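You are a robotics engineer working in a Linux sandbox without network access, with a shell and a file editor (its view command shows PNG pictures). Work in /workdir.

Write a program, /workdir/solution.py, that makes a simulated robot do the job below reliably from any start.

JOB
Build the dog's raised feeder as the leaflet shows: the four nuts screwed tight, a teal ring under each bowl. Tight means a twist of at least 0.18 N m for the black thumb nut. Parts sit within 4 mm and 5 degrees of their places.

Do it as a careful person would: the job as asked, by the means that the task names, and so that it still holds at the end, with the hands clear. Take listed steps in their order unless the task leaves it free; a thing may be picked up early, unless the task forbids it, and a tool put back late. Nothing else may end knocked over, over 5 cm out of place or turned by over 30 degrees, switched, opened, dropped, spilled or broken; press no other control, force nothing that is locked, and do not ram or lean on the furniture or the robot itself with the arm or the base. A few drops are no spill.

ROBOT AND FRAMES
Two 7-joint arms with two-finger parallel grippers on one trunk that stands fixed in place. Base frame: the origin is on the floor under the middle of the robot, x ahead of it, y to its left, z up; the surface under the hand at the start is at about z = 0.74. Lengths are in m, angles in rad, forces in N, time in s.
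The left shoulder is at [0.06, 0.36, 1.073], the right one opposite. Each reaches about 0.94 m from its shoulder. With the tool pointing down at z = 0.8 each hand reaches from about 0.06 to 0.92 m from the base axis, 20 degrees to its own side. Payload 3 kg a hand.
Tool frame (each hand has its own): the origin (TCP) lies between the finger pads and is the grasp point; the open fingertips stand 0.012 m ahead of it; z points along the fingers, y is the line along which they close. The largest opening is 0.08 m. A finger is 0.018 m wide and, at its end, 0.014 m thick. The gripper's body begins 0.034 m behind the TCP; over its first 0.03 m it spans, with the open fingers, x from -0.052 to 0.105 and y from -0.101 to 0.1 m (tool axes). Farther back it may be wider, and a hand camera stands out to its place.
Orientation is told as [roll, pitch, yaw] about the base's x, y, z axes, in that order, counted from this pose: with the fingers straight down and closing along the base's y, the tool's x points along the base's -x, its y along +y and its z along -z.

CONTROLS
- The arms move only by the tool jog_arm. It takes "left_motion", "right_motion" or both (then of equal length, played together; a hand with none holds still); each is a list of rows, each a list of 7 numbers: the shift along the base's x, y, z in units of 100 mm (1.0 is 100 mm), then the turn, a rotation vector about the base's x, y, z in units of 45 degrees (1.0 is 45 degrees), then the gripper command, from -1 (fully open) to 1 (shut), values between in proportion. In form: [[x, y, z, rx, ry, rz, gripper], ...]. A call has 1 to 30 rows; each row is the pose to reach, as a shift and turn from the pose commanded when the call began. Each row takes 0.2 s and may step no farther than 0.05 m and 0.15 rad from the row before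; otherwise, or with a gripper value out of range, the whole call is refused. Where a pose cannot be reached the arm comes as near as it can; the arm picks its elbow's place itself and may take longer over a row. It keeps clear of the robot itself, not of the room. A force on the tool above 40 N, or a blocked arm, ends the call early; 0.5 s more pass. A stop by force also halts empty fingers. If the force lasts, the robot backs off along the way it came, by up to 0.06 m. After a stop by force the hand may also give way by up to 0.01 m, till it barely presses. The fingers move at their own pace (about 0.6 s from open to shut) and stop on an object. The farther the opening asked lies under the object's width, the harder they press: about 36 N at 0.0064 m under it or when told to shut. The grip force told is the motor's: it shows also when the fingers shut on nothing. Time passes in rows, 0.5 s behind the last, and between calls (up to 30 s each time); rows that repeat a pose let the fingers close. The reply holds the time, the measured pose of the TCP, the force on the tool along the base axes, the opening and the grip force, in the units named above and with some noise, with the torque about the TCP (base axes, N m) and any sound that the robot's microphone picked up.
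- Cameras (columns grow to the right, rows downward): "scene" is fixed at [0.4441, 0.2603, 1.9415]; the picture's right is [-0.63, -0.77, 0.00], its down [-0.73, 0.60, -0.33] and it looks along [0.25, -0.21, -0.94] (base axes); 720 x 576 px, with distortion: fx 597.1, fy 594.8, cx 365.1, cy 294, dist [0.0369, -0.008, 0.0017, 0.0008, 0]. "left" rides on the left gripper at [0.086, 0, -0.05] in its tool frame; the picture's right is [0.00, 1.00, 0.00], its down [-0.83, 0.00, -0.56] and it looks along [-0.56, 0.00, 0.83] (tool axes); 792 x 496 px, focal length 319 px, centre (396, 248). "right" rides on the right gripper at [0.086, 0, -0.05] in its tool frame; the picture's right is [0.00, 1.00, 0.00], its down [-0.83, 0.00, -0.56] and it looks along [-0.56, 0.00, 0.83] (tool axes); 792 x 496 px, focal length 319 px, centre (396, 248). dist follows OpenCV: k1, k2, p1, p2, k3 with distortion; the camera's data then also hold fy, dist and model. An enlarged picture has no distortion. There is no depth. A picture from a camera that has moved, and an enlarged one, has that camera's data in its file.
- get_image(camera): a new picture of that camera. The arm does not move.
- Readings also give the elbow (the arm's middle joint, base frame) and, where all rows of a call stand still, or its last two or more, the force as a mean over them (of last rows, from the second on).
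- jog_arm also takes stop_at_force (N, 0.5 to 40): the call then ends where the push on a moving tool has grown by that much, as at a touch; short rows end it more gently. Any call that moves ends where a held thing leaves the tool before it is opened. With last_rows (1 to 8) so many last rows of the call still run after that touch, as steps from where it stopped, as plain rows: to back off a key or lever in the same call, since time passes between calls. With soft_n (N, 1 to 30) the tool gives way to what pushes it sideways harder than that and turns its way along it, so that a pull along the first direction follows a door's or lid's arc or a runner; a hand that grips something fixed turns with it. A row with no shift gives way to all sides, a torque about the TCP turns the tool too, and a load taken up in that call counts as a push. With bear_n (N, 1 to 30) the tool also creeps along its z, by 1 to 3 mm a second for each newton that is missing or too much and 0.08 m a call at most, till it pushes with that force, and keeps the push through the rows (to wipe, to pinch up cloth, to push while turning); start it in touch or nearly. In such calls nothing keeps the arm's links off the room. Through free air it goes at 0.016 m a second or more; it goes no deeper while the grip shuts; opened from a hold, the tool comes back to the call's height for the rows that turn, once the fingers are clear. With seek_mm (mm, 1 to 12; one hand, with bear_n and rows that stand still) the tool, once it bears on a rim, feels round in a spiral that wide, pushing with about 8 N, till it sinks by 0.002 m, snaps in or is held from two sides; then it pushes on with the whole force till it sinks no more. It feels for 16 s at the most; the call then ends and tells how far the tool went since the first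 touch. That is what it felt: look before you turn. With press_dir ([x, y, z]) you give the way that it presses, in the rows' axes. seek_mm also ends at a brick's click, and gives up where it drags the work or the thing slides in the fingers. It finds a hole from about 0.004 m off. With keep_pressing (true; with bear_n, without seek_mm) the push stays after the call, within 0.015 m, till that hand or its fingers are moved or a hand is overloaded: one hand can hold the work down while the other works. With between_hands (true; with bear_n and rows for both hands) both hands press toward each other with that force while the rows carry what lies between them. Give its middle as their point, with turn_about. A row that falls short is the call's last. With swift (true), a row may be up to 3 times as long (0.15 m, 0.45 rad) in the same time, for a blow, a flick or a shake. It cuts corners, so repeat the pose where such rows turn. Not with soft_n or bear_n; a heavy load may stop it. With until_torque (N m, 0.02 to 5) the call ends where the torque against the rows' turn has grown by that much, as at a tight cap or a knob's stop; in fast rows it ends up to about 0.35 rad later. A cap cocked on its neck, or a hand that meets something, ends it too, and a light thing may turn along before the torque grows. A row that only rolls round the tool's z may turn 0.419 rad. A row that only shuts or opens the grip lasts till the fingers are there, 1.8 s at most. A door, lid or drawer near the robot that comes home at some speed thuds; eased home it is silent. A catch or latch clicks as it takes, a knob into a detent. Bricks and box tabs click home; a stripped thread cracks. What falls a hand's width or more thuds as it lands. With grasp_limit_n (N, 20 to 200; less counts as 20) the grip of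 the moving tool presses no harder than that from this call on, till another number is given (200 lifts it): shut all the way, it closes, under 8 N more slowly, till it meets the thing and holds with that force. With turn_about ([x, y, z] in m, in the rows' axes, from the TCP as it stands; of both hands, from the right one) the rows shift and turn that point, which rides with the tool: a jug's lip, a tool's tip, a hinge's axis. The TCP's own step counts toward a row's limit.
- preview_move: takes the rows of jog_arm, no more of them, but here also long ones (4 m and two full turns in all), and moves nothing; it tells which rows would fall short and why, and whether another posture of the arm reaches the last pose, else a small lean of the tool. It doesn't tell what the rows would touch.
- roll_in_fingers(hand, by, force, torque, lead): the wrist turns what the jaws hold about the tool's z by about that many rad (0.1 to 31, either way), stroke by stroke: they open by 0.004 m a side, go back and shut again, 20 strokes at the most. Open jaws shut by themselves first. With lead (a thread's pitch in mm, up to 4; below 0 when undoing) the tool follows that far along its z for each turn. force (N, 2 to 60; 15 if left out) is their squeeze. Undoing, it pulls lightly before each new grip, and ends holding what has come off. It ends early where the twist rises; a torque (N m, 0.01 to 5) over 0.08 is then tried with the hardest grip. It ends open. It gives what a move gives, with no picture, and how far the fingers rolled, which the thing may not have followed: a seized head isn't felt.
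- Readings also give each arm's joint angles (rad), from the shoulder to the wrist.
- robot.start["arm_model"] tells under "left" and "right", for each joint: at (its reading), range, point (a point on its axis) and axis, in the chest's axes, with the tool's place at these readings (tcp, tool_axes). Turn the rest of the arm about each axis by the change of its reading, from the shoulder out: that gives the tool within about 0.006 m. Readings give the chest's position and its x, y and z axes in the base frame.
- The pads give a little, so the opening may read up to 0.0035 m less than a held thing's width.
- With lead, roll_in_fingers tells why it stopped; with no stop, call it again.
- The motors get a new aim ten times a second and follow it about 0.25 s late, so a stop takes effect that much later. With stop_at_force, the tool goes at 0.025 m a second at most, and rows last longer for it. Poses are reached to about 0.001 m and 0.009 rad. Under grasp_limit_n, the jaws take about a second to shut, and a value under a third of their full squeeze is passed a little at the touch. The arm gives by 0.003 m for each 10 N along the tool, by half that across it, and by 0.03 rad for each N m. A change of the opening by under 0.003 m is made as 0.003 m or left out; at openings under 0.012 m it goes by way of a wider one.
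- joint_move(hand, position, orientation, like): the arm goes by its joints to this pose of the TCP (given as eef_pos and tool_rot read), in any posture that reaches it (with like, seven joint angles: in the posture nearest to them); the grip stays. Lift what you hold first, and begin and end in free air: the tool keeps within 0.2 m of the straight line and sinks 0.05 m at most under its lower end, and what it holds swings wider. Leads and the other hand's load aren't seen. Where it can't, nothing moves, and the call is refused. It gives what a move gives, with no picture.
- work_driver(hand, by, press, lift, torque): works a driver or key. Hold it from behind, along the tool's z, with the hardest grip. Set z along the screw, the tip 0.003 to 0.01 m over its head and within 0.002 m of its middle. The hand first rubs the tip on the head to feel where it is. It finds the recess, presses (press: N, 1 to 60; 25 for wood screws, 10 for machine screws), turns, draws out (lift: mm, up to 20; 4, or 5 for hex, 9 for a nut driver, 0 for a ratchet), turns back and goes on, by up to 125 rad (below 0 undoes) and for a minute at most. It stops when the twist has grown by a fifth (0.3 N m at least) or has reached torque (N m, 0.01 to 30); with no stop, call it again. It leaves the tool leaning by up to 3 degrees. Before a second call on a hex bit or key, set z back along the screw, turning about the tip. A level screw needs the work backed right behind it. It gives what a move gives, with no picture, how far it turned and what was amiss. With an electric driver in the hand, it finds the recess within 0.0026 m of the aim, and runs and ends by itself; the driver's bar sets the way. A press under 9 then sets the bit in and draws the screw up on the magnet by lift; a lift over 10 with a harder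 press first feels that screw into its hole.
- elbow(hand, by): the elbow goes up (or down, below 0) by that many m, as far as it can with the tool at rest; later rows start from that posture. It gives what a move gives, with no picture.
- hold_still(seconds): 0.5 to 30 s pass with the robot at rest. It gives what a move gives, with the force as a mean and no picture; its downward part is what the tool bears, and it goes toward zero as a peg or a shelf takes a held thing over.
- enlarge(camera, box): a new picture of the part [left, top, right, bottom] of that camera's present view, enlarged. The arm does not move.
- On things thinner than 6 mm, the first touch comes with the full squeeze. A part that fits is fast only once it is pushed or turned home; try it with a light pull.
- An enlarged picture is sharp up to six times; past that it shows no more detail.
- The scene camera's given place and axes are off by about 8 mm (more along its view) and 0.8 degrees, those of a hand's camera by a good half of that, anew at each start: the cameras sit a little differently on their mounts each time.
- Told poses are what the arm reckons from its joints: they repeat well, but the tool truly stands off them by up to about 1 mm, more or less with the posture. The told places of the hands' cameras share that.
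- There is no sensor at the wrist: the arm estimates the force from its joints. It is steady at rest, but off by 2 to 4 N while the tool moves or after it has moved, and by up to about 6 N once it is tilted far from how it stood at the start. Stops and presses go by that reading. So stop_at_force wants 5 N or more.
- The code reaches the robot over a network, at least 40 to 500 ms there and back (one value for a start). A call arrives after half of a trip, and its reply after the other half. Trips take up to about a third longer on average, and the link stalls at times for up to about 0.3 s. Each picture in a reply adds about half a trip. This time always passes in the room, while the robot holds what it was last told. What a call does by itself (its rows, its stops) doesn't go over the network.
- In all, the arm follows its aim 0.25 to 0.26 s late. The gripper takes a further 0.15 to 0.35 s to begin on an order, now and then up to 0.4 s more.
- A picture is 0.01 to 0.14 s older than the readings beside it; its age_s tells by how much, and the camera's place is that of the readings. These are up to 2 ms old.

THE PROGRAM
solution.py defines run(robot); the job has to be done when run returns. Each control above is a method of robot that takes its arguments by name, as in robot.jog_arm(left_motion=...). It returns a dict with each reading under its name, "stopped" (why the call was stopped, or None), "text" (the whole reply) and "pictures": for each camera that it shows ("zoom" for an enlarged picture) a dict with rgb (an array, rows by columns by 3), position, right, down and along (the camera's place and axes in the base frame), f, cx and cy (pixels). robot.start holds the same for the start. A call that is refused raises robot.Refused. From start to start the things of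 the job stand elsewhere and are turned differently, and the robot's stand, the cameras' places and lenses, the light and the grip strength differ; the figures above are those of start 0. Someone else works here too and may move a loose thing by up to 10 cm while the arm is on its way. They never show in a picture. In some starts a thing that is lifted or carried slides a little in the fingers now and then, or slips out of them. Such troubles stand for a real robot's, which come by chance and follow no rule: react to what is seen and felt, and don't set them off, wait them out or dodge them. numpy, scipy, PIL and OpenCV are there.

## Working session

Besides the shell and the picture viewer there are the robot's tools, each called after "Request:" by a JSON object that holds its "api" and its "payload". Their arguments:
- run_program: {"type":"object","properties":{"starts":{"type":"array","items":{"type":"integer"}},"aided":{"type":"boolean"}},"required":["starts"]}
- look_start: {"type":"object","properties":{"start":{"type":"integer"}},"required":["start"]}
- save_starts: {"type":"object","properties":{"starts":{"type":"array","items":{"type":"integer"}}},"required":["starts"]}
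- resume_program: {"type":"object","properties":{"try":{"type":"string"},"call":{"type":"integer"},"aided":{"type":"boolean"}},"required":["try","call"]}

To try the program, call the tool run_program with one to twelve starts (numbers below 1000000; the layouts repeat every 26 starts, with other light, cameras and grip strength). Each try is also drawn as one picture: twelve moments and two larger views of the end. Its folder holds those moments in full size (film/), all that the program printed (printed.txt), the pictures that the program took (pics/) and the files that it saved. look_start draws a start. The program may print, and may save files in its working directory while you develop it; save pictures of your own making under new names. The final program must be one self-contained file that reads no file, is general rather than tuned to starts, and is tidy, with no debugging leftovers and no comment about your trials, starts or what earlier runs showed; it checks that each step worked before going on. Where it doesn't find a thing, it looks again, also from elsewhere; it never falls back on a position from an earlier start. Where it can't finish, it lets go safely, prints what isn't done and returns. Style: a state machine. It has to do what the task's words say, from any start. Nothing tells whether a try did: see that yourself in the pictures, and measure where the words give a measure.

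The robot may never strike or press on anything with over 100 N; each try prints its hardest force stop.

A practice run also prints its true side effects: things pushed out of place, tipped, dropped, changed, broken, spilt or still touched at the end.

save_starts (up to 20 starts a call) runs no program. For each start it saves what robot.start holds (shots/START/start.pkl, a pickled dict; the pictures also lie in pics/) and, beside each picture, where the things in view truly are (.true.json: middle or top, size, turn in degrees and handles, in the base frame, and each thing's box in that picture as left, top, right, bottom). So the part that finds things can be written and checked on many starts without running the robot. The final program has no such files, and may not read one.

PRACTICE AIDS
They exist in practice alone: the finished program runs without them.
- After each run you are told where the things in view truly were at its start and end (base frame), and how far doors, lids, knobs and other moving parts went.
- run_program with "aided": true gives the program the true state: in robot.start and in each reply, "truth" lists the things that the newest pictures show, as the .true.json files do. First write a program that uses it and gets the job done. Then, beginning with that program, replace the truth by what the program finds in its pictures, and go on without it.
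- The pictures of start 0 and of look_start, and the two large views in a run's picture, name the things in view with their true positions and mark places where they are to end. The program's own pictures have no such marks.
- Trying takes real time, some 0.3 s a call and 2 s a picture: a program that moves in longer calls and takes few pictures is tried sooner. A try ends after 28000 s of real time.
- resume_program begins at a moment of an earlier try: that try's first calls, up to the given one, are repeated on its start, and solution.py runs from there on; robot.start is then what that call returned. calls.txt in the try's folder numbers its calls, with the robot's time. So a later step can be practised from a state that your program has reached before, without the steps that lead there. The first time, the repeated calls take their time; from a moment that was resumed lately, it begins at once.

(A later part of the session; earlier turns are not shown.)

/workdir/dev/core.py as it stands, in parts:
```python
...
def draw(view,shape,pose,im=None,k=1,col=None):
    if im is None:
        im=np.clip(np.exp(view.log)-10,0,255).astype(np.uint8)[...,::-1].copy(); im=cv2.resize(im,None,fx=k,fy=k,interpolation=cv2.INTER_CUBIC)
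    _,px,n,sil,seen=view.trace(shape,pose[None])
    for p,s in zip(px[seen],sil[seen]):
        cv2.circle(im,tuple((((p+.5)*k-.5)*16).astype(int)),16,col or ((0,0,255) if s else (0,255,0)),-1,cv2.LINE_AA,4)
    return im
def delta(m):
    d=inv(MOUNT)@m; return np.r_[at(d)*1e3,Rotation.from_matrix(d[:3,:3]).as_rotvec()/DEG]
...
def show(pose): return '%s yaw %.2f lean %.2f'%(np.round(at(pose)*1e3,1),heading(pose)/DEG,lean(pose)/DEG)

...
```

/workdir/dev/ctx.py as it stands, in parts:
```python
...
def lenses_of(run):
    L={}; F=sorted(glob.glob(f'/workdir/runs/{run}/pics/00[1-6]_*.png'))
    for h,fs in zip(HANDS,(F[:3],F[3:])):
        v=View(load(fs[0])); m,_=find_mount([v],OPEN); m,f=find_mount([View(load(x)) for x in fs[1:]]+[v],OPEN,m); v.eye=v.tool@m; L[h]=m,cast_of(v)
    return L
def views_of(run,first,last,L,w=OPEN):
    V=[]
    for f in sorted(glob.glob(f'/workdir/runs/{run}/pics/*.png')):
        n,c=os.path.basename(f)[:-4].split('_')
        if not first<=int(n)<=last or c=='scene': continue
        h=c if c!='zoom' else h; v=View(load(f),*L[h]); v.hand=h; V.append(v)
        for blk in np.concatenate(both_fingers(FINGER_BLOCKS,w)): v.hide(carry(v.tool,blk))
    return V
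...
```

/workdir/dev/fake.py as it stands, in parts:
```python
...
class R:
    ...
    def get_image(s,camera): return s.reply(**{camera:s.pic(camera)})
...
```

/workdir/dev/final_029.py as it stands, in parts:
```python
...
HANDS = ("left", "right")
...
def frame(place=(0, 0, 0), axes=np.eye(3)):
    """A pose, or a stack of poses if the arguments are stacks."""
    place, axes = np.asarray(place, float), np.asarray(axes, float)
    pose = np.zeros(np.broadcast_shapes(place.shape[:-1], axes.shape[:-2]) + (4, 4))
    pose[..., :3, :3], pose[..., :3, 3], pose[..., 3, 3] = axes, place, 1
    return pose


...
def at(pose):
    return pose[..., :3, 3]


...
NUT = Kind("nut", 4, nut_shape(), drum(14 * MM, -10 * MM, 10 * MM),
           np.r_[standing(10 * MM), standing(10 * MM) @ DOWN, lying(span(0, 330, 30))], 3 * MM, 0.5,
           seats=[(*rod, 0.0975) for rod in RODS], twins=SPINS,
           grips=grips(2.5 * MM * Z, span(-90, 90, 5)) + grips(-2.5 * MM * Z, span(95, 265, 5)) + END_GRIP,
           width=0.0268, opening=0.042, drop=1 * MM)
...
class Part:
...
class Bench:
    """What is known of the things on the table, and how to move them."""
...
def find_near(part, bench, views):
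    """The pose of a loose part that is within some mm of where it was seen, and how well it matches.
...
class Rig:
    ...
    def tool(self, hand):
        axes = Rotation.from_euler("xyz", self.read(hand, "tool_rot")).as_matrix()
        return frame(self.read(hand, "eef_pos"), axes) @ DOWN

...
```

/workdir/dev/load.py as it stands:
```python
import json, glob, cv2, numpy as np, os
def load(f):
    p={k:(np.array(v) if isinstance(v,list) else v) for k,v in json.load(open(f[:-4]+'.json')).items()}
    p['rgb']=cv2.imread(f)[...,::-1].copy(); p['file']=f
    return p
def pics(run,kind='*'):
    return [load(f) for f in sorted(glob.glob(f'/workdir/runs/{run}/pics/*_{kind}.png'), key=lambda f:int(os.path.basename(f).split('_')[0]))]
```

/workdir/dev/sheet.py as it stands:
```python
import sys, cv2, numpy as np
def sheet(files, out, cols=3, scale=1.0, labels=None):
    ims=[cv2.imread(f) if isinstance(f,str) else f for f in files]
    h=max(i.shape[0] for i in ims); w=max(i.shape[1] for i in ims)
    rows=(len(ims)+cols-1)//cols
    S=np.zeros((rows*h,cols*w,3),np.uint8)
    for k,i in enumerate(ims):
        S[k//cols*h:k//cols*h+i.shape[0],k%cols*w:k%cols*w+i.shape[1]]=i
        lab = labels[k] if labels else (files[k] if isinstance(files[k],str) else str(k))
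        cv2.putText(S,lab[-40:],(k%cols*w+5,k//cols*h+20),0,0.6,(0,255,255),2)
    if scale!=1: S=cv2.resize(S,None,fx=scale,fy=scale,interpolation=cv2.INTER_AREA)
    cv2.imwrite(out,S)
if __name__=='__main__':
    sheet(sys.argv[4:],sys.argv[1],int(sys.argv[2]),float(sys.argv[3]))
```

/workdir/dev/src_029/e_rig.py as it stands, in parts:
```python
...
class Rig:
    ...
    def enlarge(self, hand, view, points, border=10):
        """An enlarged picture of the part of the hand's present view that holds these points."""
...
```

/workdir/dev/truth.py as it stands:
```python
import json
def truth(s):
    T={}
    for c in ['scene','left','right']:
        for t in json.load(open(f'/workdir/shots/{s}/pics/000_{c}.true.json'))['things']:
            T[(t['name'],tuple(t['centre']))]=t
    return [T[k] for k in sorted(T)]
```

```bash
cd /workdir/dev/src; cat f_job.py
```

```text
# ---------------------------------------------------------------- the job

CRUISE = 0.96
TWIST, LEAST_TWIST = 0.35, 0.26  # N m; well over the 0.18 asked for, as the wrist only estimates it
NUT_TOP = 0.861  # of a nut that is screwed down
FINGERTIPS = 12 * MM
JIGGLE = 2.5 * MM * np.repeat([X, -X, X, 0 * X, Y, -Y, Y, 0 * Y], 2, 0)
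MOST_STEPS, MOST_TROUBLES = 80, 16


def station(x, y, z, tilt=0, yaw=0):
    return frame((x, y, z)) @ turn(Z, yaw * DEG) @ turn(Y, -tilt * DEG) @ DOWN


REST = {"left": station(0.45, 0.48, 1.08), "right": station(0.45, -0.48, 1.08)}
# Where the left and the right hand look from: at first, then from nearer, then from the sides.
TOURS = [[(station(0.56, 0.25, 1.05), station(0.56, -0.25, 1.05)),
          (station(0.68, 0.15, 1.06, -10), station(0.68, -0.42, 1.06, -10)),
          (station(0.68, 0.45, 1.06, -10), station(0.68, -0.12, 1.06, -10)),
          (station(0.80, 0.30, 1.00, 8), station(0.78, -0.25, 1.00, 8))],
         [(station(x, y, 0.98, tilt), station(x, y - 0.55, 0.98, tilt))
          for x, tilt in ((0.62, -15), (0.74, 0)) for y in (0.08, 0.28, 0.48)],
         [(station(x, 0.4, 0.98, 0, -90), station(x, -0.3, 0.98, 0, 90)) for x in (0.6, 0.8)]]


class State(Enum):
    CALIBRATE = auto()
    SURVEY = auto()
    DECIDE = auto()
    DRAW_NEAR = auto()
    FETCH = auto()
    CARRY = auto()
    LOWER = auto()
    RELEASE = auto()
    TIGHTEN = auto()
    RECOVER = auto()
    FINISH = auto()


class Job:
    """The state machine: each state is a method that returns the next state."""

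    def __init__(self, robot):
        self.rig, self.bench = Rig(robot), Bench()
        self.plan, self.carrying = None, False
        self.steps = self.troubles = 0
        self.surveyed, self.doubted = False, []

    def run(self):
        state = State.CALIBRATE
        while state:
            try:
                state = getattr(self, state.name.lower())()
            except (Trouble, self.rig.robot.Refused) as trouble:
                print(f"{state.name.lower()}: {trouble}")
                self.troubles += 1
                if state is State.FINISH or self.troubles > MOST_TROUBLES + 2:
                    break
                state = State.RECOVER
        for item in self.undone():
            print("Not done:", item)

    def undone(self):
        """What is still to do, in words."""
        counts = [(kind.count - len(self.bench.seated(kind)), f"{kind.name}(s) not in place") for kind in ORDER]
        counts.append((sum(not nut.tight for nut in self.bench.seated(NUT)), "nut(s) not tight"))
        return [f"{count} {what}" for count, what in counts if count]

    # ------------------------------------------------------------ moving and looking

    def rise(self, hands, speed=0.2):
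        low = [hand for hand in hands if at(self.rig.aim[hand])[2] < CRUISE - 5 * MM]
        if low:
            self.rig.move({hand: above(self.rig.aim[hand], CRUISE) for hand in low}, speed)

    def go(self, hand, goal, speed):
        """Takes a hand straight to a pose, and checks that the arm has got there."""
        self.rig.move({hand: goal}, speed)
        if norm(at(self.rig.tool(hand)) - at(goal)) > 6 * MM:
            self.bench.spoiled.append(goal)
            raise Trouble(f"the {hand} arm does not reach its pose")

    def travel(self, hand, goal, speed=0.24):
        """Takes a hand over everything to a pose, the other hand out of its way."""
        self.rise(HANDS)
        other = HANDS[hand == "left"]
        if norm(at(self.rig.aim[other]) - at(REST[other])) > 0.02:
            self.rig.move({other: REST[other]})
        self.go(hand, above(goal, max(at(goal)[2], CRUISE)), speed)
        if at(goal)[2] < CRUISE:
            self.go(hand, goal, 0.15)

    def feel(self, goals, speed=0.025, force=9):
        """Lowers hands till they arrive or touch something. Returns how far from its goal the worst is."""
        self.rig.move(goals, speed, stop_at_force=force)
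        return max(norm(at(self.rig.tool(hand)) - at(goal)) for hand, goal in goals.items())

    def seize(self, hand, pose, kind, width):
        """Lowers the open fingers round a part and shuts them on it."""
        self.rig.move({hand: shifted(pose, 0.04 * Z)}, 0.1)
        if self.feel({hand: pose}) > 3 * MM:
            self.bench.spoiled.append(pose)
            raise Trouble(f"the hand did not get to the {kind.name}")
        self.rig.grip([hand], SHUT)
        if not max(width - 4 * MM, 1.5 * MM) < self.rig.read(hand, "width") < width + 4 * MM:
            self.bench.spoiled.append(pose)
            raise Trouble(f"the fingers missed the {kind.name}")

    def views(self, hand, part, rods=()):
        """A picture, and enlarged ones of the part if it is small and of the ends of these rods."""
        view, tips = self.rig.look(hand), carry(self.bench.base.pose, ROD_TIPS)
        details = [carry(part.pose, 1.5 * part.kind.body)] * part.kind.small
        details += [tips[rod] + drum(14 * MM, -20 * MM, 8 * MM) for rod in rods]
        return [view] + [self.rig.view(hand, self.rig.enlarge(hand, view, points)) for points in details]

    def cover_all(self, views, *but):
        for part in self.bench.parts:
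            if part not in but:
                cover(views, part.kind, part.pose)

    def track_part(self, hand, part):
        """Fits a loose part anew from close by. Returns how it has moved.
        Where the fit is poor, the part is only believed to be there once a survey has confirmed it."""
        old, views = part.pose, self.views(hand, part)
        self.cover_all(views, part)
        pose, score = find_near(part, self.bench, views)
        if score > (0.33 if part.kind is LEG else 0.45):
            part.pose = pose
        elif all(norm(at(old) - place) > 5 * MM for place in self.doubted):
            self.doubted.append(at(old))
            raise Trouble(f"the {part.kind.name} is not where it was")
        return part.pose @ inv(old)

    def track_frame(self, views, spot, *but):
        """Fits the base, or the top if it is on, anew: most exactly near a spot."""
        slab = (self.bench.seated(PLATE) or [self.bench.base])[0]
        self.cover_all(views, slab, *but)
        pose = find_slab(slab, views, spot)
        if pose is None:
            raise Trouble(f"the {slab.kind.name} is not where it was")
        self.bench.move_base(pose @ inv(slab.pose) @ self.bench.base.pose)

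    def track_rod(self, view, rod):
        """Shifts the base to where a picture shows the tip of one of its rods."""
        self.cover_all([view], self.plan.part)
        tip = carry(self.bench.base.pose, ROD_TIPS)[rod]
        seen = find_rod(tip, view)
        if seen is None:
            raise Trouble("the rod is not where it was")
        self.bench.move_base(shifted(self.bench.base.pose, (seen - tip) * [1, 1, 0]))

    # ------------------------------------------------------------ states

    def calibrate(self):
        for hand in HANDS:
            for pose in (station(0.6, SIDES[hand] * 0.25, 1.0), station(0.7, SIDES[hand] * 0.3, 1.0), None):
                if self.rig.calibrate(hand) > 0.6 or pose is None:
                    break
                self.rig.move({hand: pose})
        return State.SURVEY

    def survey(self):
        """Finds every part; where one is missing, looks again from elsewhere."""
        pictures, self.rig.jaws = [], dict.fromkeys(HANDS, OPEN)
        for tour in TOURS:
            for poses in tour:
                self.rig.move(dict(zip(HANDS, poses)))
                pictures += [self.rig.look(hand) for hand in HANDS]
            bench = recognise(self.bench, [picture.copy() for picture in pictures])
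            if not any(map(bench.missing, (PARTS_BOARD, BOWL_BOARD, BASE, *ORDER))):
                break
        for kind in filter(bench.missing, (BASE, *ORDER)):
            print(f"Not found: {bench.missing(kind)} {kind.name}(s)")
        if bench.missing(BASE):
            return State.FINISH
        self.bench, self.surveyed = bench, True
        return State.DECIDE

    def decide(self):
        """Chooses the next step. Before it ends the job, done or not, it has all looked over."""
        surveyed, self.surveyed, self.plan = self.surveyed, False, None
        self.steps += 1
        if self.steps > MOST_STEPS:
            return State.FINISH
        if self.bench.nut_to_screw():
            return State.TIGHTEN
        if self.undone():
            self.plan = self.bench.next_transfer()
            if self.plan:
                return State.FETCH
            if self.bench.shortfall():
                return State.DRAW_NEAR
        return State.FINISH if surveyed else State.SURVEY

    def draw_near(self):
        """Both hands draw the base toward the robot by its near rods."""
        def holds():
            tips = carry(self.bench.base.pose, ROD_TIPS[[0, 2]])
            return {hand: station(x, y, z - 10 * MM) for hand, (x, y, z) in zip(HANDS, tips)}

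        self.rise(HANDS)
        self.rig.grip(HANDS, LEG.opening)
        self.rig.move({hand: above(pose, CRUISE) for hand, pose in holds().items()})
        self.track_frame([self.rig.look(hand) for hand in HANDS], at(self.bench.base.pose))
        self.rig.move({hand: shifted(pose, 0.03 * Z) for hand, pose in holds().items()}, 0.15)
        if self.feel(holds()) > 4 * MM:
            raise Trouble("something is in the fingers' way")
        self.rig.grip(HANDS, SHUT)
        if any(abs(self.rig.read(hand, "width") - 7 * MM) > 4 * MM for hand in HANDS):
            raise Trouble("a hand missed its rod")
        drawn = self.bench.drawn_base().pose
        self.rig.move({hand: drawn @ inv(self.bench.base.pose) @ self.rig.aim[hand] for hand in HANDS}, 0.02)
        self.bench.move_base(drawn)
        self.rig.grip(HANDS, LEG.opening)
        self.rise(HANDS)
        self.track_frame([self.rig.look(hand) for hand in HANDS], at(self.bench.base.pose))
        return State.DECIDE

    def fetch(self):
        """Looks at the part from close by, takes it and lifts it."""
        plan, rig = self.plan, self.rig
        hand, kind = plan.hand, plan.part.kind
        width, rig.jaws[hand] = kind.jaws(plan.hold)
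        self.travel(hand, shifted(plan.pick, (0.13 if kind is PLATE else 0.06) * Z))
        change = self.track_part(hand, plan.part)
        if norm(turn_between(np.eye(4), change)) > 15 * DEG:
            return State.DECIDE
        plan.pick = change @ plan.pick
        self.seize(hand, plan.pick, kind, width)
        self.carrying = True
        rig.move({hand: self.bench.retreat(plan, CRUISE)}, 0.12)
        return State.CARRY

    def carry(self):
        """Brings the part over its target, and measures both there."""
        plan = self.plan
        hand, kind, target = plan.hand, plan.part.kind, plan.target
        self.travel(hand, self.hover(ROD_TIP + 0.03), 0.24 if kind.small else 0.15)
        rods = ([1, 3] if kind is PLATE else [target.seat]) if plan.onto_rods else []
        views = self.views(hand, Part(kind, self.rig.tool(hand) @ plan.hold), rods)
        plan.hold = find_hold(kind, plan.hold, views, 0.03 if plan.misses else 0.2)
        cover(views, kind, views[0].tool @ plan.hold)
        if target.seat is not None:
            self.track_frame(views[:1], at(target.pose), plan.part)
            if kind.small:
                self.track_rod(views[-1], target.seat)
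            target.pose = self.bench.seat(kind, target.seat).pose
        cost, plan.put = self.bench.giving(hand, plan.part, plan.hold, target, plan.put, loyalty=2)
        if np.isinf(cost):
            raise Trouble(f"the {kind.name} sits too badly in the fingers")
        return State.LOWER

    def hover(self, height):
        """The tool's pose over the target with the held part's lowest point at this height."""
        plan = self.plan
        lowest = carry(plan.put @ plan.hold, plan.part.kind.body)[:, 2].min()
        return shifted(plan.put, (height - lowest) * Z)

    def lower(self):
        """Lowers the part to its target. If it does not get there, it is lifted for a new look."""
        plan, rig, hand = self.plan, self.rig, self.plan.hand
        self.go(hand, self.hover(ROD_TIP + 0.02), 0.1)
        if plan.onto_rods:
            rig.move({hand: self.hover(ROD_TIP + 4 * MM)}, 0.05)
            arrived = self.thread(self.hover(ROD_TIP - 7 * MM), 0.007, 7, 1) and self.thread(plan.put, 0.02, 10, 2)
        else:
            rig.move({hand: shifted(plan.put, min(0.025, at(rig.aim[hand])[2] - at(plan.put)[2]) * Z)}, 0.1)
            arrived = self.feel({hand: plan.put}, 0.02, 12) < (4 + 2 * plan.misses) * MM
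        if arrived:
            if plan.target.seat is not None and plan.part.kind in (PLATE, RING):
                self.ease_home()
            return State.RELEASE
        plan.misses += 1
        if plan.misses == 3:
            raise Trouble(f"the {plan.part.kind.name} does not go into its place")
        self.rise([hand], 0.05)
        return State.CARRY

    def thread(self, goal, speed, force, tries):
        """Takes the part down its rods to a pose's height. Where it catches, the hand feels round
        for the way on. Returns whether it got there."""
        rig, hand, height = self.rig, self.plan.hand, at(goal)[2]
        for _ in range(tries):
            if at(rig.aim[hand])[2] > height and self.feel({hand: above(rig.aim[hand], height)}, speed, force) > 3 * MM:
                rig.jog({hand: [rig.aim[hand]] * 3}, bear_n=force + 2, seek_mm=4, press_dir=[0, 0, -1])
            if at(rig.tool(hand))[2] < height + 3 * MM:
                return True
        return False

    def ease_home(self):
        """Moves the top or a ring to and fro in its seat, so that no edge of it stays caught.
        The top is pressed down lightly meanwhile, till it lies on the legs."""
        plan, rig = self.plan, self.rig
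        pressed = plan.part.kind is PLATE
        middle = above(rig.aim[plan.hand], at(plan.put)[2] - pressed * 3 * MM)
        for _ in range(3):
            rig.jog({plan.hand: shifted(middle, JIGGLE)})
            if not pressed or at(rig.tool(plan.hand) @ plan.hold)[2] < PLATE_TOP + 1.5 * MM:
                break

    def release(self):
        """Lets the part go, draws back, and checks that it sits where it should."""
        plan = self.plan
        hand, kind, target = plan.hand, plan.part.kind, plan.target
        self.carrying = False
        self.rig.grip([hand], kind.jaws(plan.hold)[1])
        self.bench = self.bench.changed(plan.part, target)
        self.rise([hand], 0.15)
        back = above(self.rig.aim[hand] @ frame(-0.1 * Z), CRUISE)
        looks_past = plan.put[2, 0] < -0.2  # the camera is on the low side of the hand
        if looks_past and hand_clearance(hand, back[None], OPEN, self.bench.walls).min() > 0:
            self.rig.move({hand: back}, 0.15)
        if target.seat is None:
            self.track_part(hand, target)
        else:
            views = self.views(hand, target)
            self.track_frame([views[0].copy()], at(target.pose))
            self.cover_all(views, target)
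            if not find_seated(kind, target.pose, views):
                raise Trouble(f"the {kind.name} does not sit in its place")
        return State.DECIDE

    def tighten(self):
        """Screws a nut on with an upright hand till the twist is reached, then feels whether it is down.
        It counts as tight once two other nuts were down before it, so that the top cannot settle."""
        def over_nut(height):
            return station(*at(nut.pose)[:2], height, 0, coordinates(hand, nut.pose)[3] / DEG)

        nut, rig = self.bench.nut_to_screw(), self.rig
        hand = min(HANDS, key=lambda hand: norm(at(nut.pose) - SHOULDERS[hand]))
        nut.tries += 1
        rig.jaws[hand] = NUT.opening
        self.travel(hand, over_nut(0.92))
        self.track_frame([rig.look(hand)], at(nut.pose))
        self.seize(hand, over_nut(NUT_TOP + (-4 if nut.down else 3) * MM), NUT, NUT.width)
        twist = rig.screw(hand, TWIST)
        rig.grip([hand], NUT.opening)
        self.rise([hand])
        rig.unwind(hand, over_nut(CRUISE + 0.02))
        self.track_frame([rig.look(hand)], at(nut.pose))
        rig.jaws[hand] = SHUT
        rig.move({hand: over_nut(NUT_TOP + FINGERTIPS + 15 * MM)}, 0.1)
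        self.feel({hand: over_nut(NUT_TOP + FINGERTIPS - 2 * MM)}, 0.01, 6)
        height = at(rig.tool(hand))[2] - FINGERTIPS
        self.rise([hand])
        if twist < LEAST_TWIST or height > NUT_TOP + 2.5 * MM:
            raise Trouble(f"the nut stopped {(height - NUT_TOP) / MM:.0f} mm over its place at {twist} N m")
        nut.down = True
        nut.tight = sum(other.down for other in self.bench.seated(NUT)) > 2
        return State.DECIDE

    def recover(self):
        """Sets down what is still held where it came from, and frees both hands."""
        def holding():
            return carrying and rig.read(plan.hand, "width") > 1.5 * MM

        rig, plan = self.rig, self.plan
        carrying, self.carrying = self.carrying, False
        if holding():
            self.bench.spoiled.append(plan.put)
            with suppress(Trouble):
                self.travel(plan.hand, shifted(plan.pick, 0.05 * Z), 0.12)
        if holding():
            self.feel({plan.hand: above(rig.aim[plan.hand], at(plan.pick)[2] + 2 * MM)})
        rig.jaws = {hand: opening or float(np.clip(rig.read(hand, "width") + 14 * MM, LEG.opening, OPEN))
                    for hand, opening in rig.jaws.items()}
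        rig.jog({hand: [rig.aim[hand]] for hand in HANDS})
        self.rise(HANDS, 0.1)
        return State.SURVEY if self.troubles < MOST_TROUBLES else State.FINISH

    def finish(self):
        self.rise(HANDS)
        self.rig.move(REST)


def run(robot):
    Job(robot).run()
```

```bash
cd /workdir; cat dev/ctx.py; cat dev/core.py | head -40; cut -c1-200 runs/029_start188/calls.txt | sed -n 1,130p
```

```text
from core import *
import os
KN={k.name:k for k in (BASE,PLATE,LEG,NUT,RING,BOWL,PARTS_BOARD,BOWL_BOARD)}
class Ctx:
    def __init__(s,run):
        s.run=run; s.rec=pickle.load(open(f'/workdir/runs/{run}/rec.pkl','rb'))
        s.files=sorted((f for f in glob.glob(f'/workdir/runs/{run}/pics/*.png') if not os.path.basename(f).startswith('000')),key=lambda f:int(os.path.basename(f).split('_')[0]))
    def find(s,state,kind=None): return [i for i,r in enumerate(s.rec) if r['state']==state and (kind is None or r['plan'] and r['plan']['part'][0]==kind)]
    def call(s,c): return max(i for i,r in enumerate(s.rec) if r['calls']<=c)
    def get(s,i):
        r=s.rec[i]; a=sum(r['n'].values()); b=sum(s.rec[i+1]['n'].values()) if i+1<len(s.rec) else len(s.files)
        mk=lambda t:Part(KN[t[0]],t[1],t[2],down=t[3],tight=t[3]); B=Bench([mk(t) for t in r['parts']]); P=None
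        if r['plan']:
            q=r['plan']; part=min(B.parts,key=lambda p:norm(p.pose-q['part'][1])+9*(p.kind.name!=q['part'][0]))
            P=Transfer(0,q['hand'],part,q['pick'],q['hold'],q['put'],mk(q['target']))
        V=[]; h=None
        for f in s.files[a:b]:
            c=f[:-4].split('_')[-1]; h=c if c!='zoom' else h
            w={'survey':0.08,'carry':r['width'][h],'draw_near':0.042,'tighten':0.042}.get(r['state'],P and P.part.kind.jaws(P.hold)[1])
            v=View(load(f),*r['lenses'][h]); V.append(v); v.hand=h
            for blk in np.concatenate(both_fingers(FINGER_BLOCKS,w)): v.hide(carry(v.tool,blk))
        return B,P,V
def cover_all(B,V,*but):
    for p in B.parts:
        if p not in but: cover(V,p.kind,p.pose)
def lenses_of(run):
    L={}; F=sorted(glob.glob(f'/workdir/runs/{run}/pics/00[1-6]_*.png'))
    for h,fs in zip(HANDS,(F[:3],F[3:])):
        v=View(load(fs[0])); m,_=find_mount([v],OPEN); m,f=find_mount([View(load(x)) for x in fs[1:]]+[v],OPEN,m); v.eye=v.tool@m; L[h]=m,cast_of(v)
    return L
def views_of(run,first,last,L,w=OPEN):
    V=[]
    for f in sorted(glob.glob(f'/workdir/runs/{run}/pics/*.png')):
        n,c=os.path.basename(f)[:-4].split('_')
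        if not first<=int(n)<=last or c=='scene': continue
        h=c if c!='zoom' else h; v=View(load(f),*L[h]); v.hand=h; V.append(v)
        for blk in np.concatenate(both_fingers(FINGER_BLOCKS,w)): v.hide(carry(v.tool,blk))
    return V
def desc(p): return '%s%s(%d,%d,%d,L%d)'%(p.kind.name[0],'' if p.seat is None else p.seat,*(at(p.pose)*1e3).round(),lean(p.pose)/DEG)
import glob
exec(''.join(open(f).read() for f in sorted(glob.glob('/workdir/dev/src/[a-d]_*.py'))))
from load import load, pics
from sheet import sheet
def draw(view,shape,pose,im=None,k=1,col=None):
    if im is None:
        im=np.clip(np.exp(view.log)-10,0,255).astype(np.uint8)[...,::-1].copy(); im=cv2.resize(im,None,fx=k,fy=k,interpolation=cv2.INTER_CUBIC)
    _,px,n,sil,seen=view.trace(shape,pose[None])
    for p,s in zip(px[seen],sil[seen]):
        cv2.circle(im,tuple((((p+.5)*k-.5)*16).astype(int)),16,col or ((0,0,255) if s else (0,255,0)),-1,cv2.LINE_AA,4)
    return im
def delta(m):
    d=inv(MOUNT)@m; return np.r_[at(d)*1e3,Rotation.from_matrix(d[:3,:3]).as_rotvec()/DEG]
import pickle, functools
def cast_of(v):
    P=np.concatenate(both_fingers(MM*grid([9],span(11.5,13,0.5),span(-4,7,1)),0.08)); return np.median(sample(v.tint(),v.project(carry(v.tool,P))),0)
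@functools.cache
def calib(run,h,first=0):
    v=View(pics(run if run[:3]>"010" else "005_start"+run.split("start")[1],h)[0]); m,_=find_mount([v],0.08)
    zs=[View(p) for p in pics(run,'zoom')] if run.startswith('011') else []
    if zs:
        zs=zs[:2] if h=='left' else zs[2:4]
        for z in zs: z.tool=v.tool
        m,f=find_mount(zs+[v],0.08,m)
    v.eye=v.tool@m
    return m,cast_of(v)
def view(p,run,h,w=0.08):
    v=View(p,*calib(run,h))
    for blk in np.concatenate(both_fingers(FINGER_BLOCKS,w)): v.hide(carry(v.tool,blk))
    return v
def show(pose): return '%s yaw %.2f lean %.2f'%(np.round(at(pose)*1e3,1),heading(pose)/DEG,lean(pose)/DEG)

from truth import truth
NAMES={BASE:'feeder base',PLATE:'feeder top',LEG:'white leg',NUT:'black thumb nut',RING:'teal ring',BOWL:'small steel bowl',PARTS_BOARD:'grey parts board',BOWL_BOARD:'grey bowl board'}
def world(s):
    T=truth(s%26); P=[]
    for k,n in NAMES.items():
        for t in T:
            if t['name']!=n: continue
            c=np.array(t['centre']); y=t['yaw']*DEG
1 0.2 s get_image
2 1.3 s enlarge
3 1.7 s enlarge
4 2.1 s get_image
5 3.0 s enlarge
6 3.3 s enlarge
7 4.9 s jog_arm
8 5.3 s get_image
9 5.6 s get_image
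10 7.8 s jog_arm
11 8.0 s get_image
12 8.4 s get_image
13 10.9 s jog_arm
14 11.1 s get_image
15 11.4 s get_image
16 13.4 s jog_arm
17 13.7 s get_image
18 14.1 s get_image
19 46.7 s jog_arm
20 47.0 s get_image
21 47.4 s get_image
22 49.4 s jog_arm
23 49.7 s get_image
24 50.0 s get_image
25 52.0 s jog_arm
26 52.3 s get_image
27 52.6 s get_image
28 56.5 s jog_arm
29 56.8 s get_image
30 57.1 s get_image
31 60.0 s jog_arm
32 60.2 s get_image
33 60.5 s get_image
34 62.6 s jog_arm
35 62.8 s get_image
36 63.2 s get_image
37 97.4 s jog_arm
38 97.6 s get_image
39 98.0 s get_image
40 100.1 s jog_arm
41 100.5 s get_image
42 100.8 s get_image
43 134.2 s jog_arm
44 137.6 s jog_arm
45 139.4 s jog_arm
46 139.6 s get_image
47 139.9 s enlarge
48 142.1 s jog_arm
49 144.8 s jog_arm
50 146.6 s jog_arm
51 149.4 s jog_arm
52 151.1 s jog_arm
53 152.3 s jog_arm
54 152.5 s get_image
55 152.8 s enlarge
56 153.2 s enlarge
57 154.9 s jog_arm
58 156.4 s jog_arm
59 158.3 s jog_arm
60 172.1 s jog_arm
61 173.2 s jog_arm
62 175.1 s jog_arm
63 175.3 s get_image
64 175.6 s enlarge
65 181.1 s jog_arm
66 184.9 s jog_arm
67 186.6 s jog_arm
68 186.8 s get_image
69 187.1 s enlarge
70 189.5 s jog_arm
71 192.2 s jog_arm
72 194.1 s jog_arm
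73 197.2 s jog_arm
74 198.7 s jog_arm
75 199.7 s jog_arm
76 199.9 s get_image
77 200.2 s enlarge
78 200.6 s enlarge
79 202.2 s jog_arm
80 203.5 s jog_arm
81 206.3 s jog_arm
82 208.5 s jog_arm
83 221.3 s jog_arm
84 222.6 s jog_arm
85 224.7 s jog_arm
86 224.9 s get_image
87 225.3 s enlarge
88 229.8 s jog_arm
89 231.5 s jog_arm
90 231.7 s get_image
91 232.1 s enlarge
92 234.6 s jog_arm
93 237.3 s jog_arm
94 239.2 s jog_arm
95 242.5 s jog_arm
96 244.7 s jog_arm
97 245.8 s jog_arm
98 246.0 s get_image
99 246.4 s enlarge
100 246.7 s enlarge
101 248.3 s jog_arm
102 249.9 s jog_arm
103 252.6 s jog_arm
104 257.3 s jog_arm
105 258.6 s jog_arm
106 260.6 s jog_arm
107 261.9 s jog_arm
108 262.1 s get_image
109 262.5 s enlarge
110 267.0 s jog_arm
111 270.1 s jog_arm
112 271.8 s jog_arm
113 272.1 s get_image
114 272.4 s enlarge
115 274.7 s jog_arm
116 277.4 s jog_arm
117 279.3 s jog_arm
118 282.3 s jog_arm
119 284.1 s jog_arm
120 285.3 s jog_arm
121 285.5 s get_image
122 285.9 s enlarge
123 286.2 s enlarge
124 288.0 s jog_arm
125 289.3 s jog_arm
126 291.8 s jog_arm
127 309.8 s jog_arm
128 311.9 s jog_arm
129 317.9 s jog_arm
130 319.0 s jog_arm
```

View /workdir/runs/029_start188/film.png

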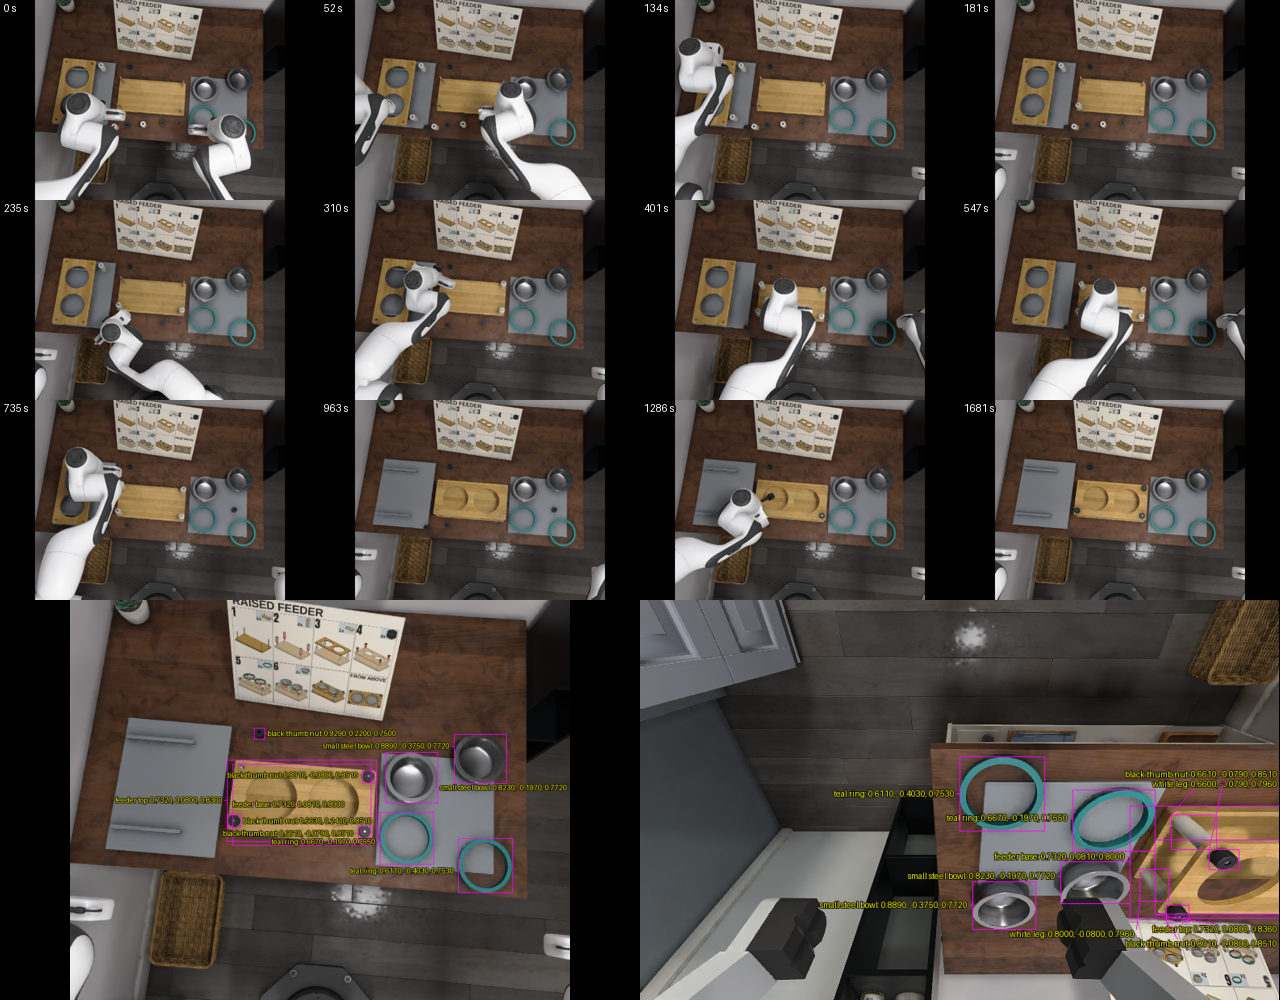

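```bash
cd /workdir; python - <<'E'
L=[l.split() for l in open('runs/029_start188/calls.txt')]
s=''.join({'jog_arm':'j','get_image':'G','enlarge':'e','roll_in_fingers':'R','joint_move':'J'}[l[3]] for l in L)
for i in range(0,len(s),50): print(i+1,s[i:i+50],L[i][1])
import re
print([m.start()+1 for m in re.finditer('(jGG){4,}',s)])
E
python - <<'E'
import sys; sys.path.insert(0,'/workdir/dev')
from truth import truth
for t in truth(188%26): print({k:v for k,v in t.items() if k in('name','centre','size','yaw')})
E
```

```text
1 GeeGeejGGjGGjGGjGGjGGjGGjGGjGGjGGjGGjGGjGGjjjGejjj 0.2
51 jjjGeejjjjjjGejjjGejjjjjjGeejjjjjjjGejjGejjjjjjGee 149.4
101 jjjjjjjGejjjGejjjjjjGeejjjjjjjjjGejjGGjjjjjjGGjjjG 248.3
151 ejjjjjGGjGGjGGjGGjGGjGGjGGjGGjGGjGGjGGjGGjjjGejjjj 354.5
201 jGGjGGjGGjGGjGGjGGjGGjGGjGGjGGjGGjGGjjjGejjjjjjGej 513.3
251 jjjjGejjjGejjjjjGGjGGjGGjGGjjjGejjjjjGGjGGjGGjGGjj 662.0
301 jGejjjjjGGjGGjGGjGGjjjGejjjjjGGjGGjGGjGGjjjGjjjjjj 802.2
351 GeejjjjjjjjGjjjGejjjjjjGeejjjjjjGejjGjjjRRRjjJGjjj 931.0
401 jjjGejjjjjjGeejjjjjjGejjGjjjRRRjjJGjjjjjjGejjjjjjG 1183.1
451 eejjjjjjjGejjGjjjRRRjjJGjjjjGGjGGjGGjGGj 1434.2
[7, 156, 201, 266, 287, 308, 329, 478]
{'name': 'black thumb nut', 'centre': [0.582, 0.306, 0.758], 'size': [0.028, 0.027, 0.02], 'yaw': -180.0}
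{'name': 'black thumb nut', 'centre': [0.604, 0.2, 0.75], 'size': [0.028, 0.027, 0.02], 'yaw': 136.0}
{'name': 'black thumb nut', 'centre': [0.628, 0.017, 0.75], 'size': [0.028, 0.027, 0.02], 'yaw': -124.0}
{'name': 'black thumb nut', 'centre': [0.929, 0.22, 0.75], 'size': [0.028, 0.027, 0.02], 'yaw': -8.0}
{'name': 'feeder base', 'centre': [0.765, 0.085, 0.8], 'size': [0.36, 0.18, 0.119], 'yaw': -90.0}
{'name': 'feeder top', 'centre': [0.762, 0.495, 0.767], 'size': [0.36, 0.18, 0.01], 'yaw': -1.0}
{'name': 'grey bowl board', 'centre': [0.745, -0.275, 0.744], 'size': [0.31, 0.31, 0.008], 'yaw': -90.0}
{'name': 'grey parts board', 'centre': [0.761, 0.447, 0.751], 'size': [0.37, 0.29, 0.022], 'yaw': -1.0}
{'name': 'small steel bowl', 'centre': [0.823, -0.197, 0.772], 'size': [0.136, 0.136, 0.049], 'yaw': 90.0}
{'name': 'small steel bowl', 'centre': [0.889, -0.375, 0.772], 'size': [0.136, 0.136, 0.049], 'yaw': -149.0}
{'name': 'teal ring', 'centre': [0.611, -0.403, 0.753], 'size': [0.14, 0.14, 0.015], 'yaw': 118.0}
{'name': 'teal ring', 'centre': [0.667, -0.197, 0.755], 'size': [0.14, 0.14, 0.015], 'yaw': 90.0}
{'name': 'white leg', 'centre': [0.587, 0.256, 0.775], 'size': [0.028, 0.027, 0.07], 'yaw': -164.0}
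{'name': 'white leg', 'centre': [0.61, 0.112, 0.775], 'size': [0.028, 0.027, 0.07], 'yaw': -49.0}
{'name': 'white leg', 'centre': [0.626, 0.368, 0.783], 'size': [0.028, 0.027, 0.07], 'yaw': -175.0}
{'name': 'white leg', 'centre': [0.901, 0.361, 0.783], 'size': [0.028, 0.027, 0.07], 'yaw': 179.0}
```

```bash
cd /workdir; cat > solution.py <<'E'
def run(robot):
    print(robot.start["text"])
    robot.get_image(camera="scene")
    robot.get_image(camera="left")
    robot.enlarge(camera="scene", box=[150,100,400,300])
E
```

```text
(no output)
```

Request:
{"api": "resume_program", "payload": {"try": "029_start188", "call": 153, "aided": true}}

```text
start 188: the program ran to its end; ended at 361 s after 3 calls; force stops 0; side effects: none; picture: runs/030_start188/film.png
truly, at the start (base frame, m): feeder base middle [0.765, 0.085, 0.8], turned -90.0 degrees; feeder top middle [0.762, 0.495, 0.767], turned -1.0 degrees; white leg middle [0.901, 0.361, 0.783], turned 179.0 degrees; white leg middle [0.626, 0.368, 0.783], turned -175.0 degrees; white leg middle [0.587, 0.256, 0.775], turned -164.0 degrees; white leg middle [0.61, 0.112, 0.775], turned -49.0 degrees; teal ring middle [0.667, -0.197, 0.755], turned 90.0 degrees; small steel bowl middle [0.823, -0.197, 0.772], turned 90.0 degrees; teal ring middle [0.611, -0.403, 0.753], turned 118.0 degrees; small steel bowl middle [0.889, -0.375, 0.772], turned -149.0 degrees; black thumb nut middle [0.929, 0.22, 0.75], turned -8.0 degrees; black thumb nut middle [0.604, 0.2, 0.75], turned 136.0 degrees; black thumb nut middle [0.628, 0.017, 0.75], turned -124.0 degrees; black thumb nut middle [0.582, 0.306, 0.758], turned -180.0 degrees; grey bowl board middle [0.745, -0.275, 0.744], turned -90.0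 degrees; grey parts board middle [0.761, 0.447, 0.751], turned -1.0 degrees
truly, at the end (base frame, m): feeder base middle [0.734, 0.082, 0.8], turned -90.0 degrees; feeder top middle [0.762, 0.495, 0.767], turned -1.0 degrees; white leg middle [0.664, 0.243, 0.796], turned 169.0 degrees; white leg middle [0.802, -0.078, 0.796], turned 165.0 degrees; white leg middle [0.662, -0.078, 0.796], turned -59.0 degrees; teal ring middle [0.667, -0.197, 0.755], turned 90.0 degrees; small steel bowl middle [0.823, -0.197, 0.772], turned 90.0 degrees; teal ring middle [0.611, -0.403, 0.753], turned 118.0 degrees; small steel bowl middle [0.889, -0.375, 0.772], turned -149.0 degrees; black thumb nut middle [0.929, 0.22, 0.75], turned -8.0 degrees; black thumb nut middle [0.604, 0.2, 0.75], turned 136.0 degrees; black thumb nut middle [0.628, 0.017, 0.75], turned -124.0 degrees; raised feeder leaflet middle [1.107, 0.084, 0.873], turned -95.0 degrees; grey parts board middle [0.761, 0.447, 0.751], turned -1.0 degrees
clock: 359.7
left_eef_pos: [0.9321, 0.2217, 0.772]
left_tool_rot: [0.0, 0.609, -2.965]
left_contact_force: [-0.2, 1.8, 0.6]
left_torque: [-0.09, 0.04, 0.17]
left_width: 0.0416
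left_gripper_force: 0.1
left_joint angles: [0.227, 1.541, -0.173, 0.51, -0.15, 0.538, -2.588]
left_elbow: [0.3732, 0.302, 1.0011]
left hand out of reach, approached as far as the arm can: row 8 (row 8: the arm is stretched; short by 0.006 m and 0.0 rad)
right_eef_pos: [0.4496, -0.4795, 1.0803]
right_tool_rot: [0.002, 0.002, -0.002]
right_contact_force: [-1.3, 1.3, 1.2]
right_torque: [-0.19, -0.17, 0.04]
right_width: 0.0416
right_gripper_force: 0.0
right_joint angles: [-0.398, -0.436, 0.093, 2.492, 0.045, 1.086, -0.333]
right_elbow: [0.009, -0.3302, 1.394]
left joints allow a turn about the tool's z of: [1.047, -4.887]
chest position: [-0.0001, 0.0002, 1.0729]
chest axes: [[1.0, 0.0, 0.0], [0.0, 1.0, 0.0], [0.0, 0.0, 1.0]]
```

```bash
cd /workdir; cp dev/final_029.py solution.py; cd dev; export OMP_NUM_THREADS=1 OPENBLAS_NUM_THREADS=1; cat > t_188b.py <<'E'
from ctx import *
run='029_start188'; L=lenses_of(run)
for h in HANDS: print(h,delta(L[h][0]).round(2),L[h][1])
F=sorted(glob.glob(f'/workdir/runs/{run}/pics/*.png'))
T=np.array([0.929,0.22,0.75]); ims=[]
for i,f in enumerate(F[:-1]):
    n,c=os.path.basename(f)[:-4].split('_'); n=int(n)
    if c in HANDS and 'zoom' in F[i+1] and n>10:
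        V=views_of(run,n,n+1,L,0.042)
        if norm((at(V[0].tool)-T)[:2])<0.03:
            p=Part(NUT,frame((0.924,0.22,0.75))); B=Bench([p])
            pose,s=find_near(p,B,V); print(n,c,'tool',at(V[0].tool).round(4),V[0].tool[:3,2].round(2),V[0].tool[:3,0].round(2),show(pose),round(s,2))
            im=draw(V[1],NUT.shape,pose); im=draw(V[1],NUT.shape,frame(T),im,col=(255,255,0)); ims.append(np.hstack([draw(V[0],NUT.shape,pose),cv2.resize(im,(792,496))]))
cv2.imwrite('s1.png',np.vstack(ims[:3]))
E
python t_188b.py
```

```text
left [-5.56  5.44  1.03  0.43  0.16  0.5 ] [-0.03449417 -0.00266299]
right [ 5.33 -0.46 14.11 -0.12  0.39 -0.17] [-0.00144379 -0.02088266]
172 left tool [0.929  0.2214 0.8207] [ 0.56  0.1  -0.82] [0.81 0.14 0.57] [933.6 221.4 750. ] yaw -0.00 lean 0.00 0.96
221 left tool [0.9244 0.2209 0.821 ] [ 0.49 -0.09 -0.87] [ 0.85 -0.15  0.5 ] [933.6 219.9 750. ] yaw -0.00 lean 0.00 0.94
291 left tool [0.9294 0.221  0.8211] [ 0.56  0.1  -0.82] [0.81 0.14 0.57] [933.6 221.5 750. ] yaw -0.00 lean 0.00 0.94
313 left tool [0.9236 0.2213 0.8196] [ 0.49 -0.09 -0.87] [ 0.85 -0.15  0.5 ] [933.5 219.9 750. ] yaw -0.00 lean 0.00 0.92
335 left tool [0.9272 0.2212 0.8209] [ 0.57  0.1  -0.82] [0.8  0.14 0.58] [933.4 221.4 750. ] yaw -0.00 lean 0.00 0.96
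357 left tool [0.9263 0.2211 0.8206] [ 0.5  -0.09 -0.86] [ 0.85 -0.15  0.5 ] [933.6 219.6 750. ] yaw -0.00 lean 0.00 0.93
```

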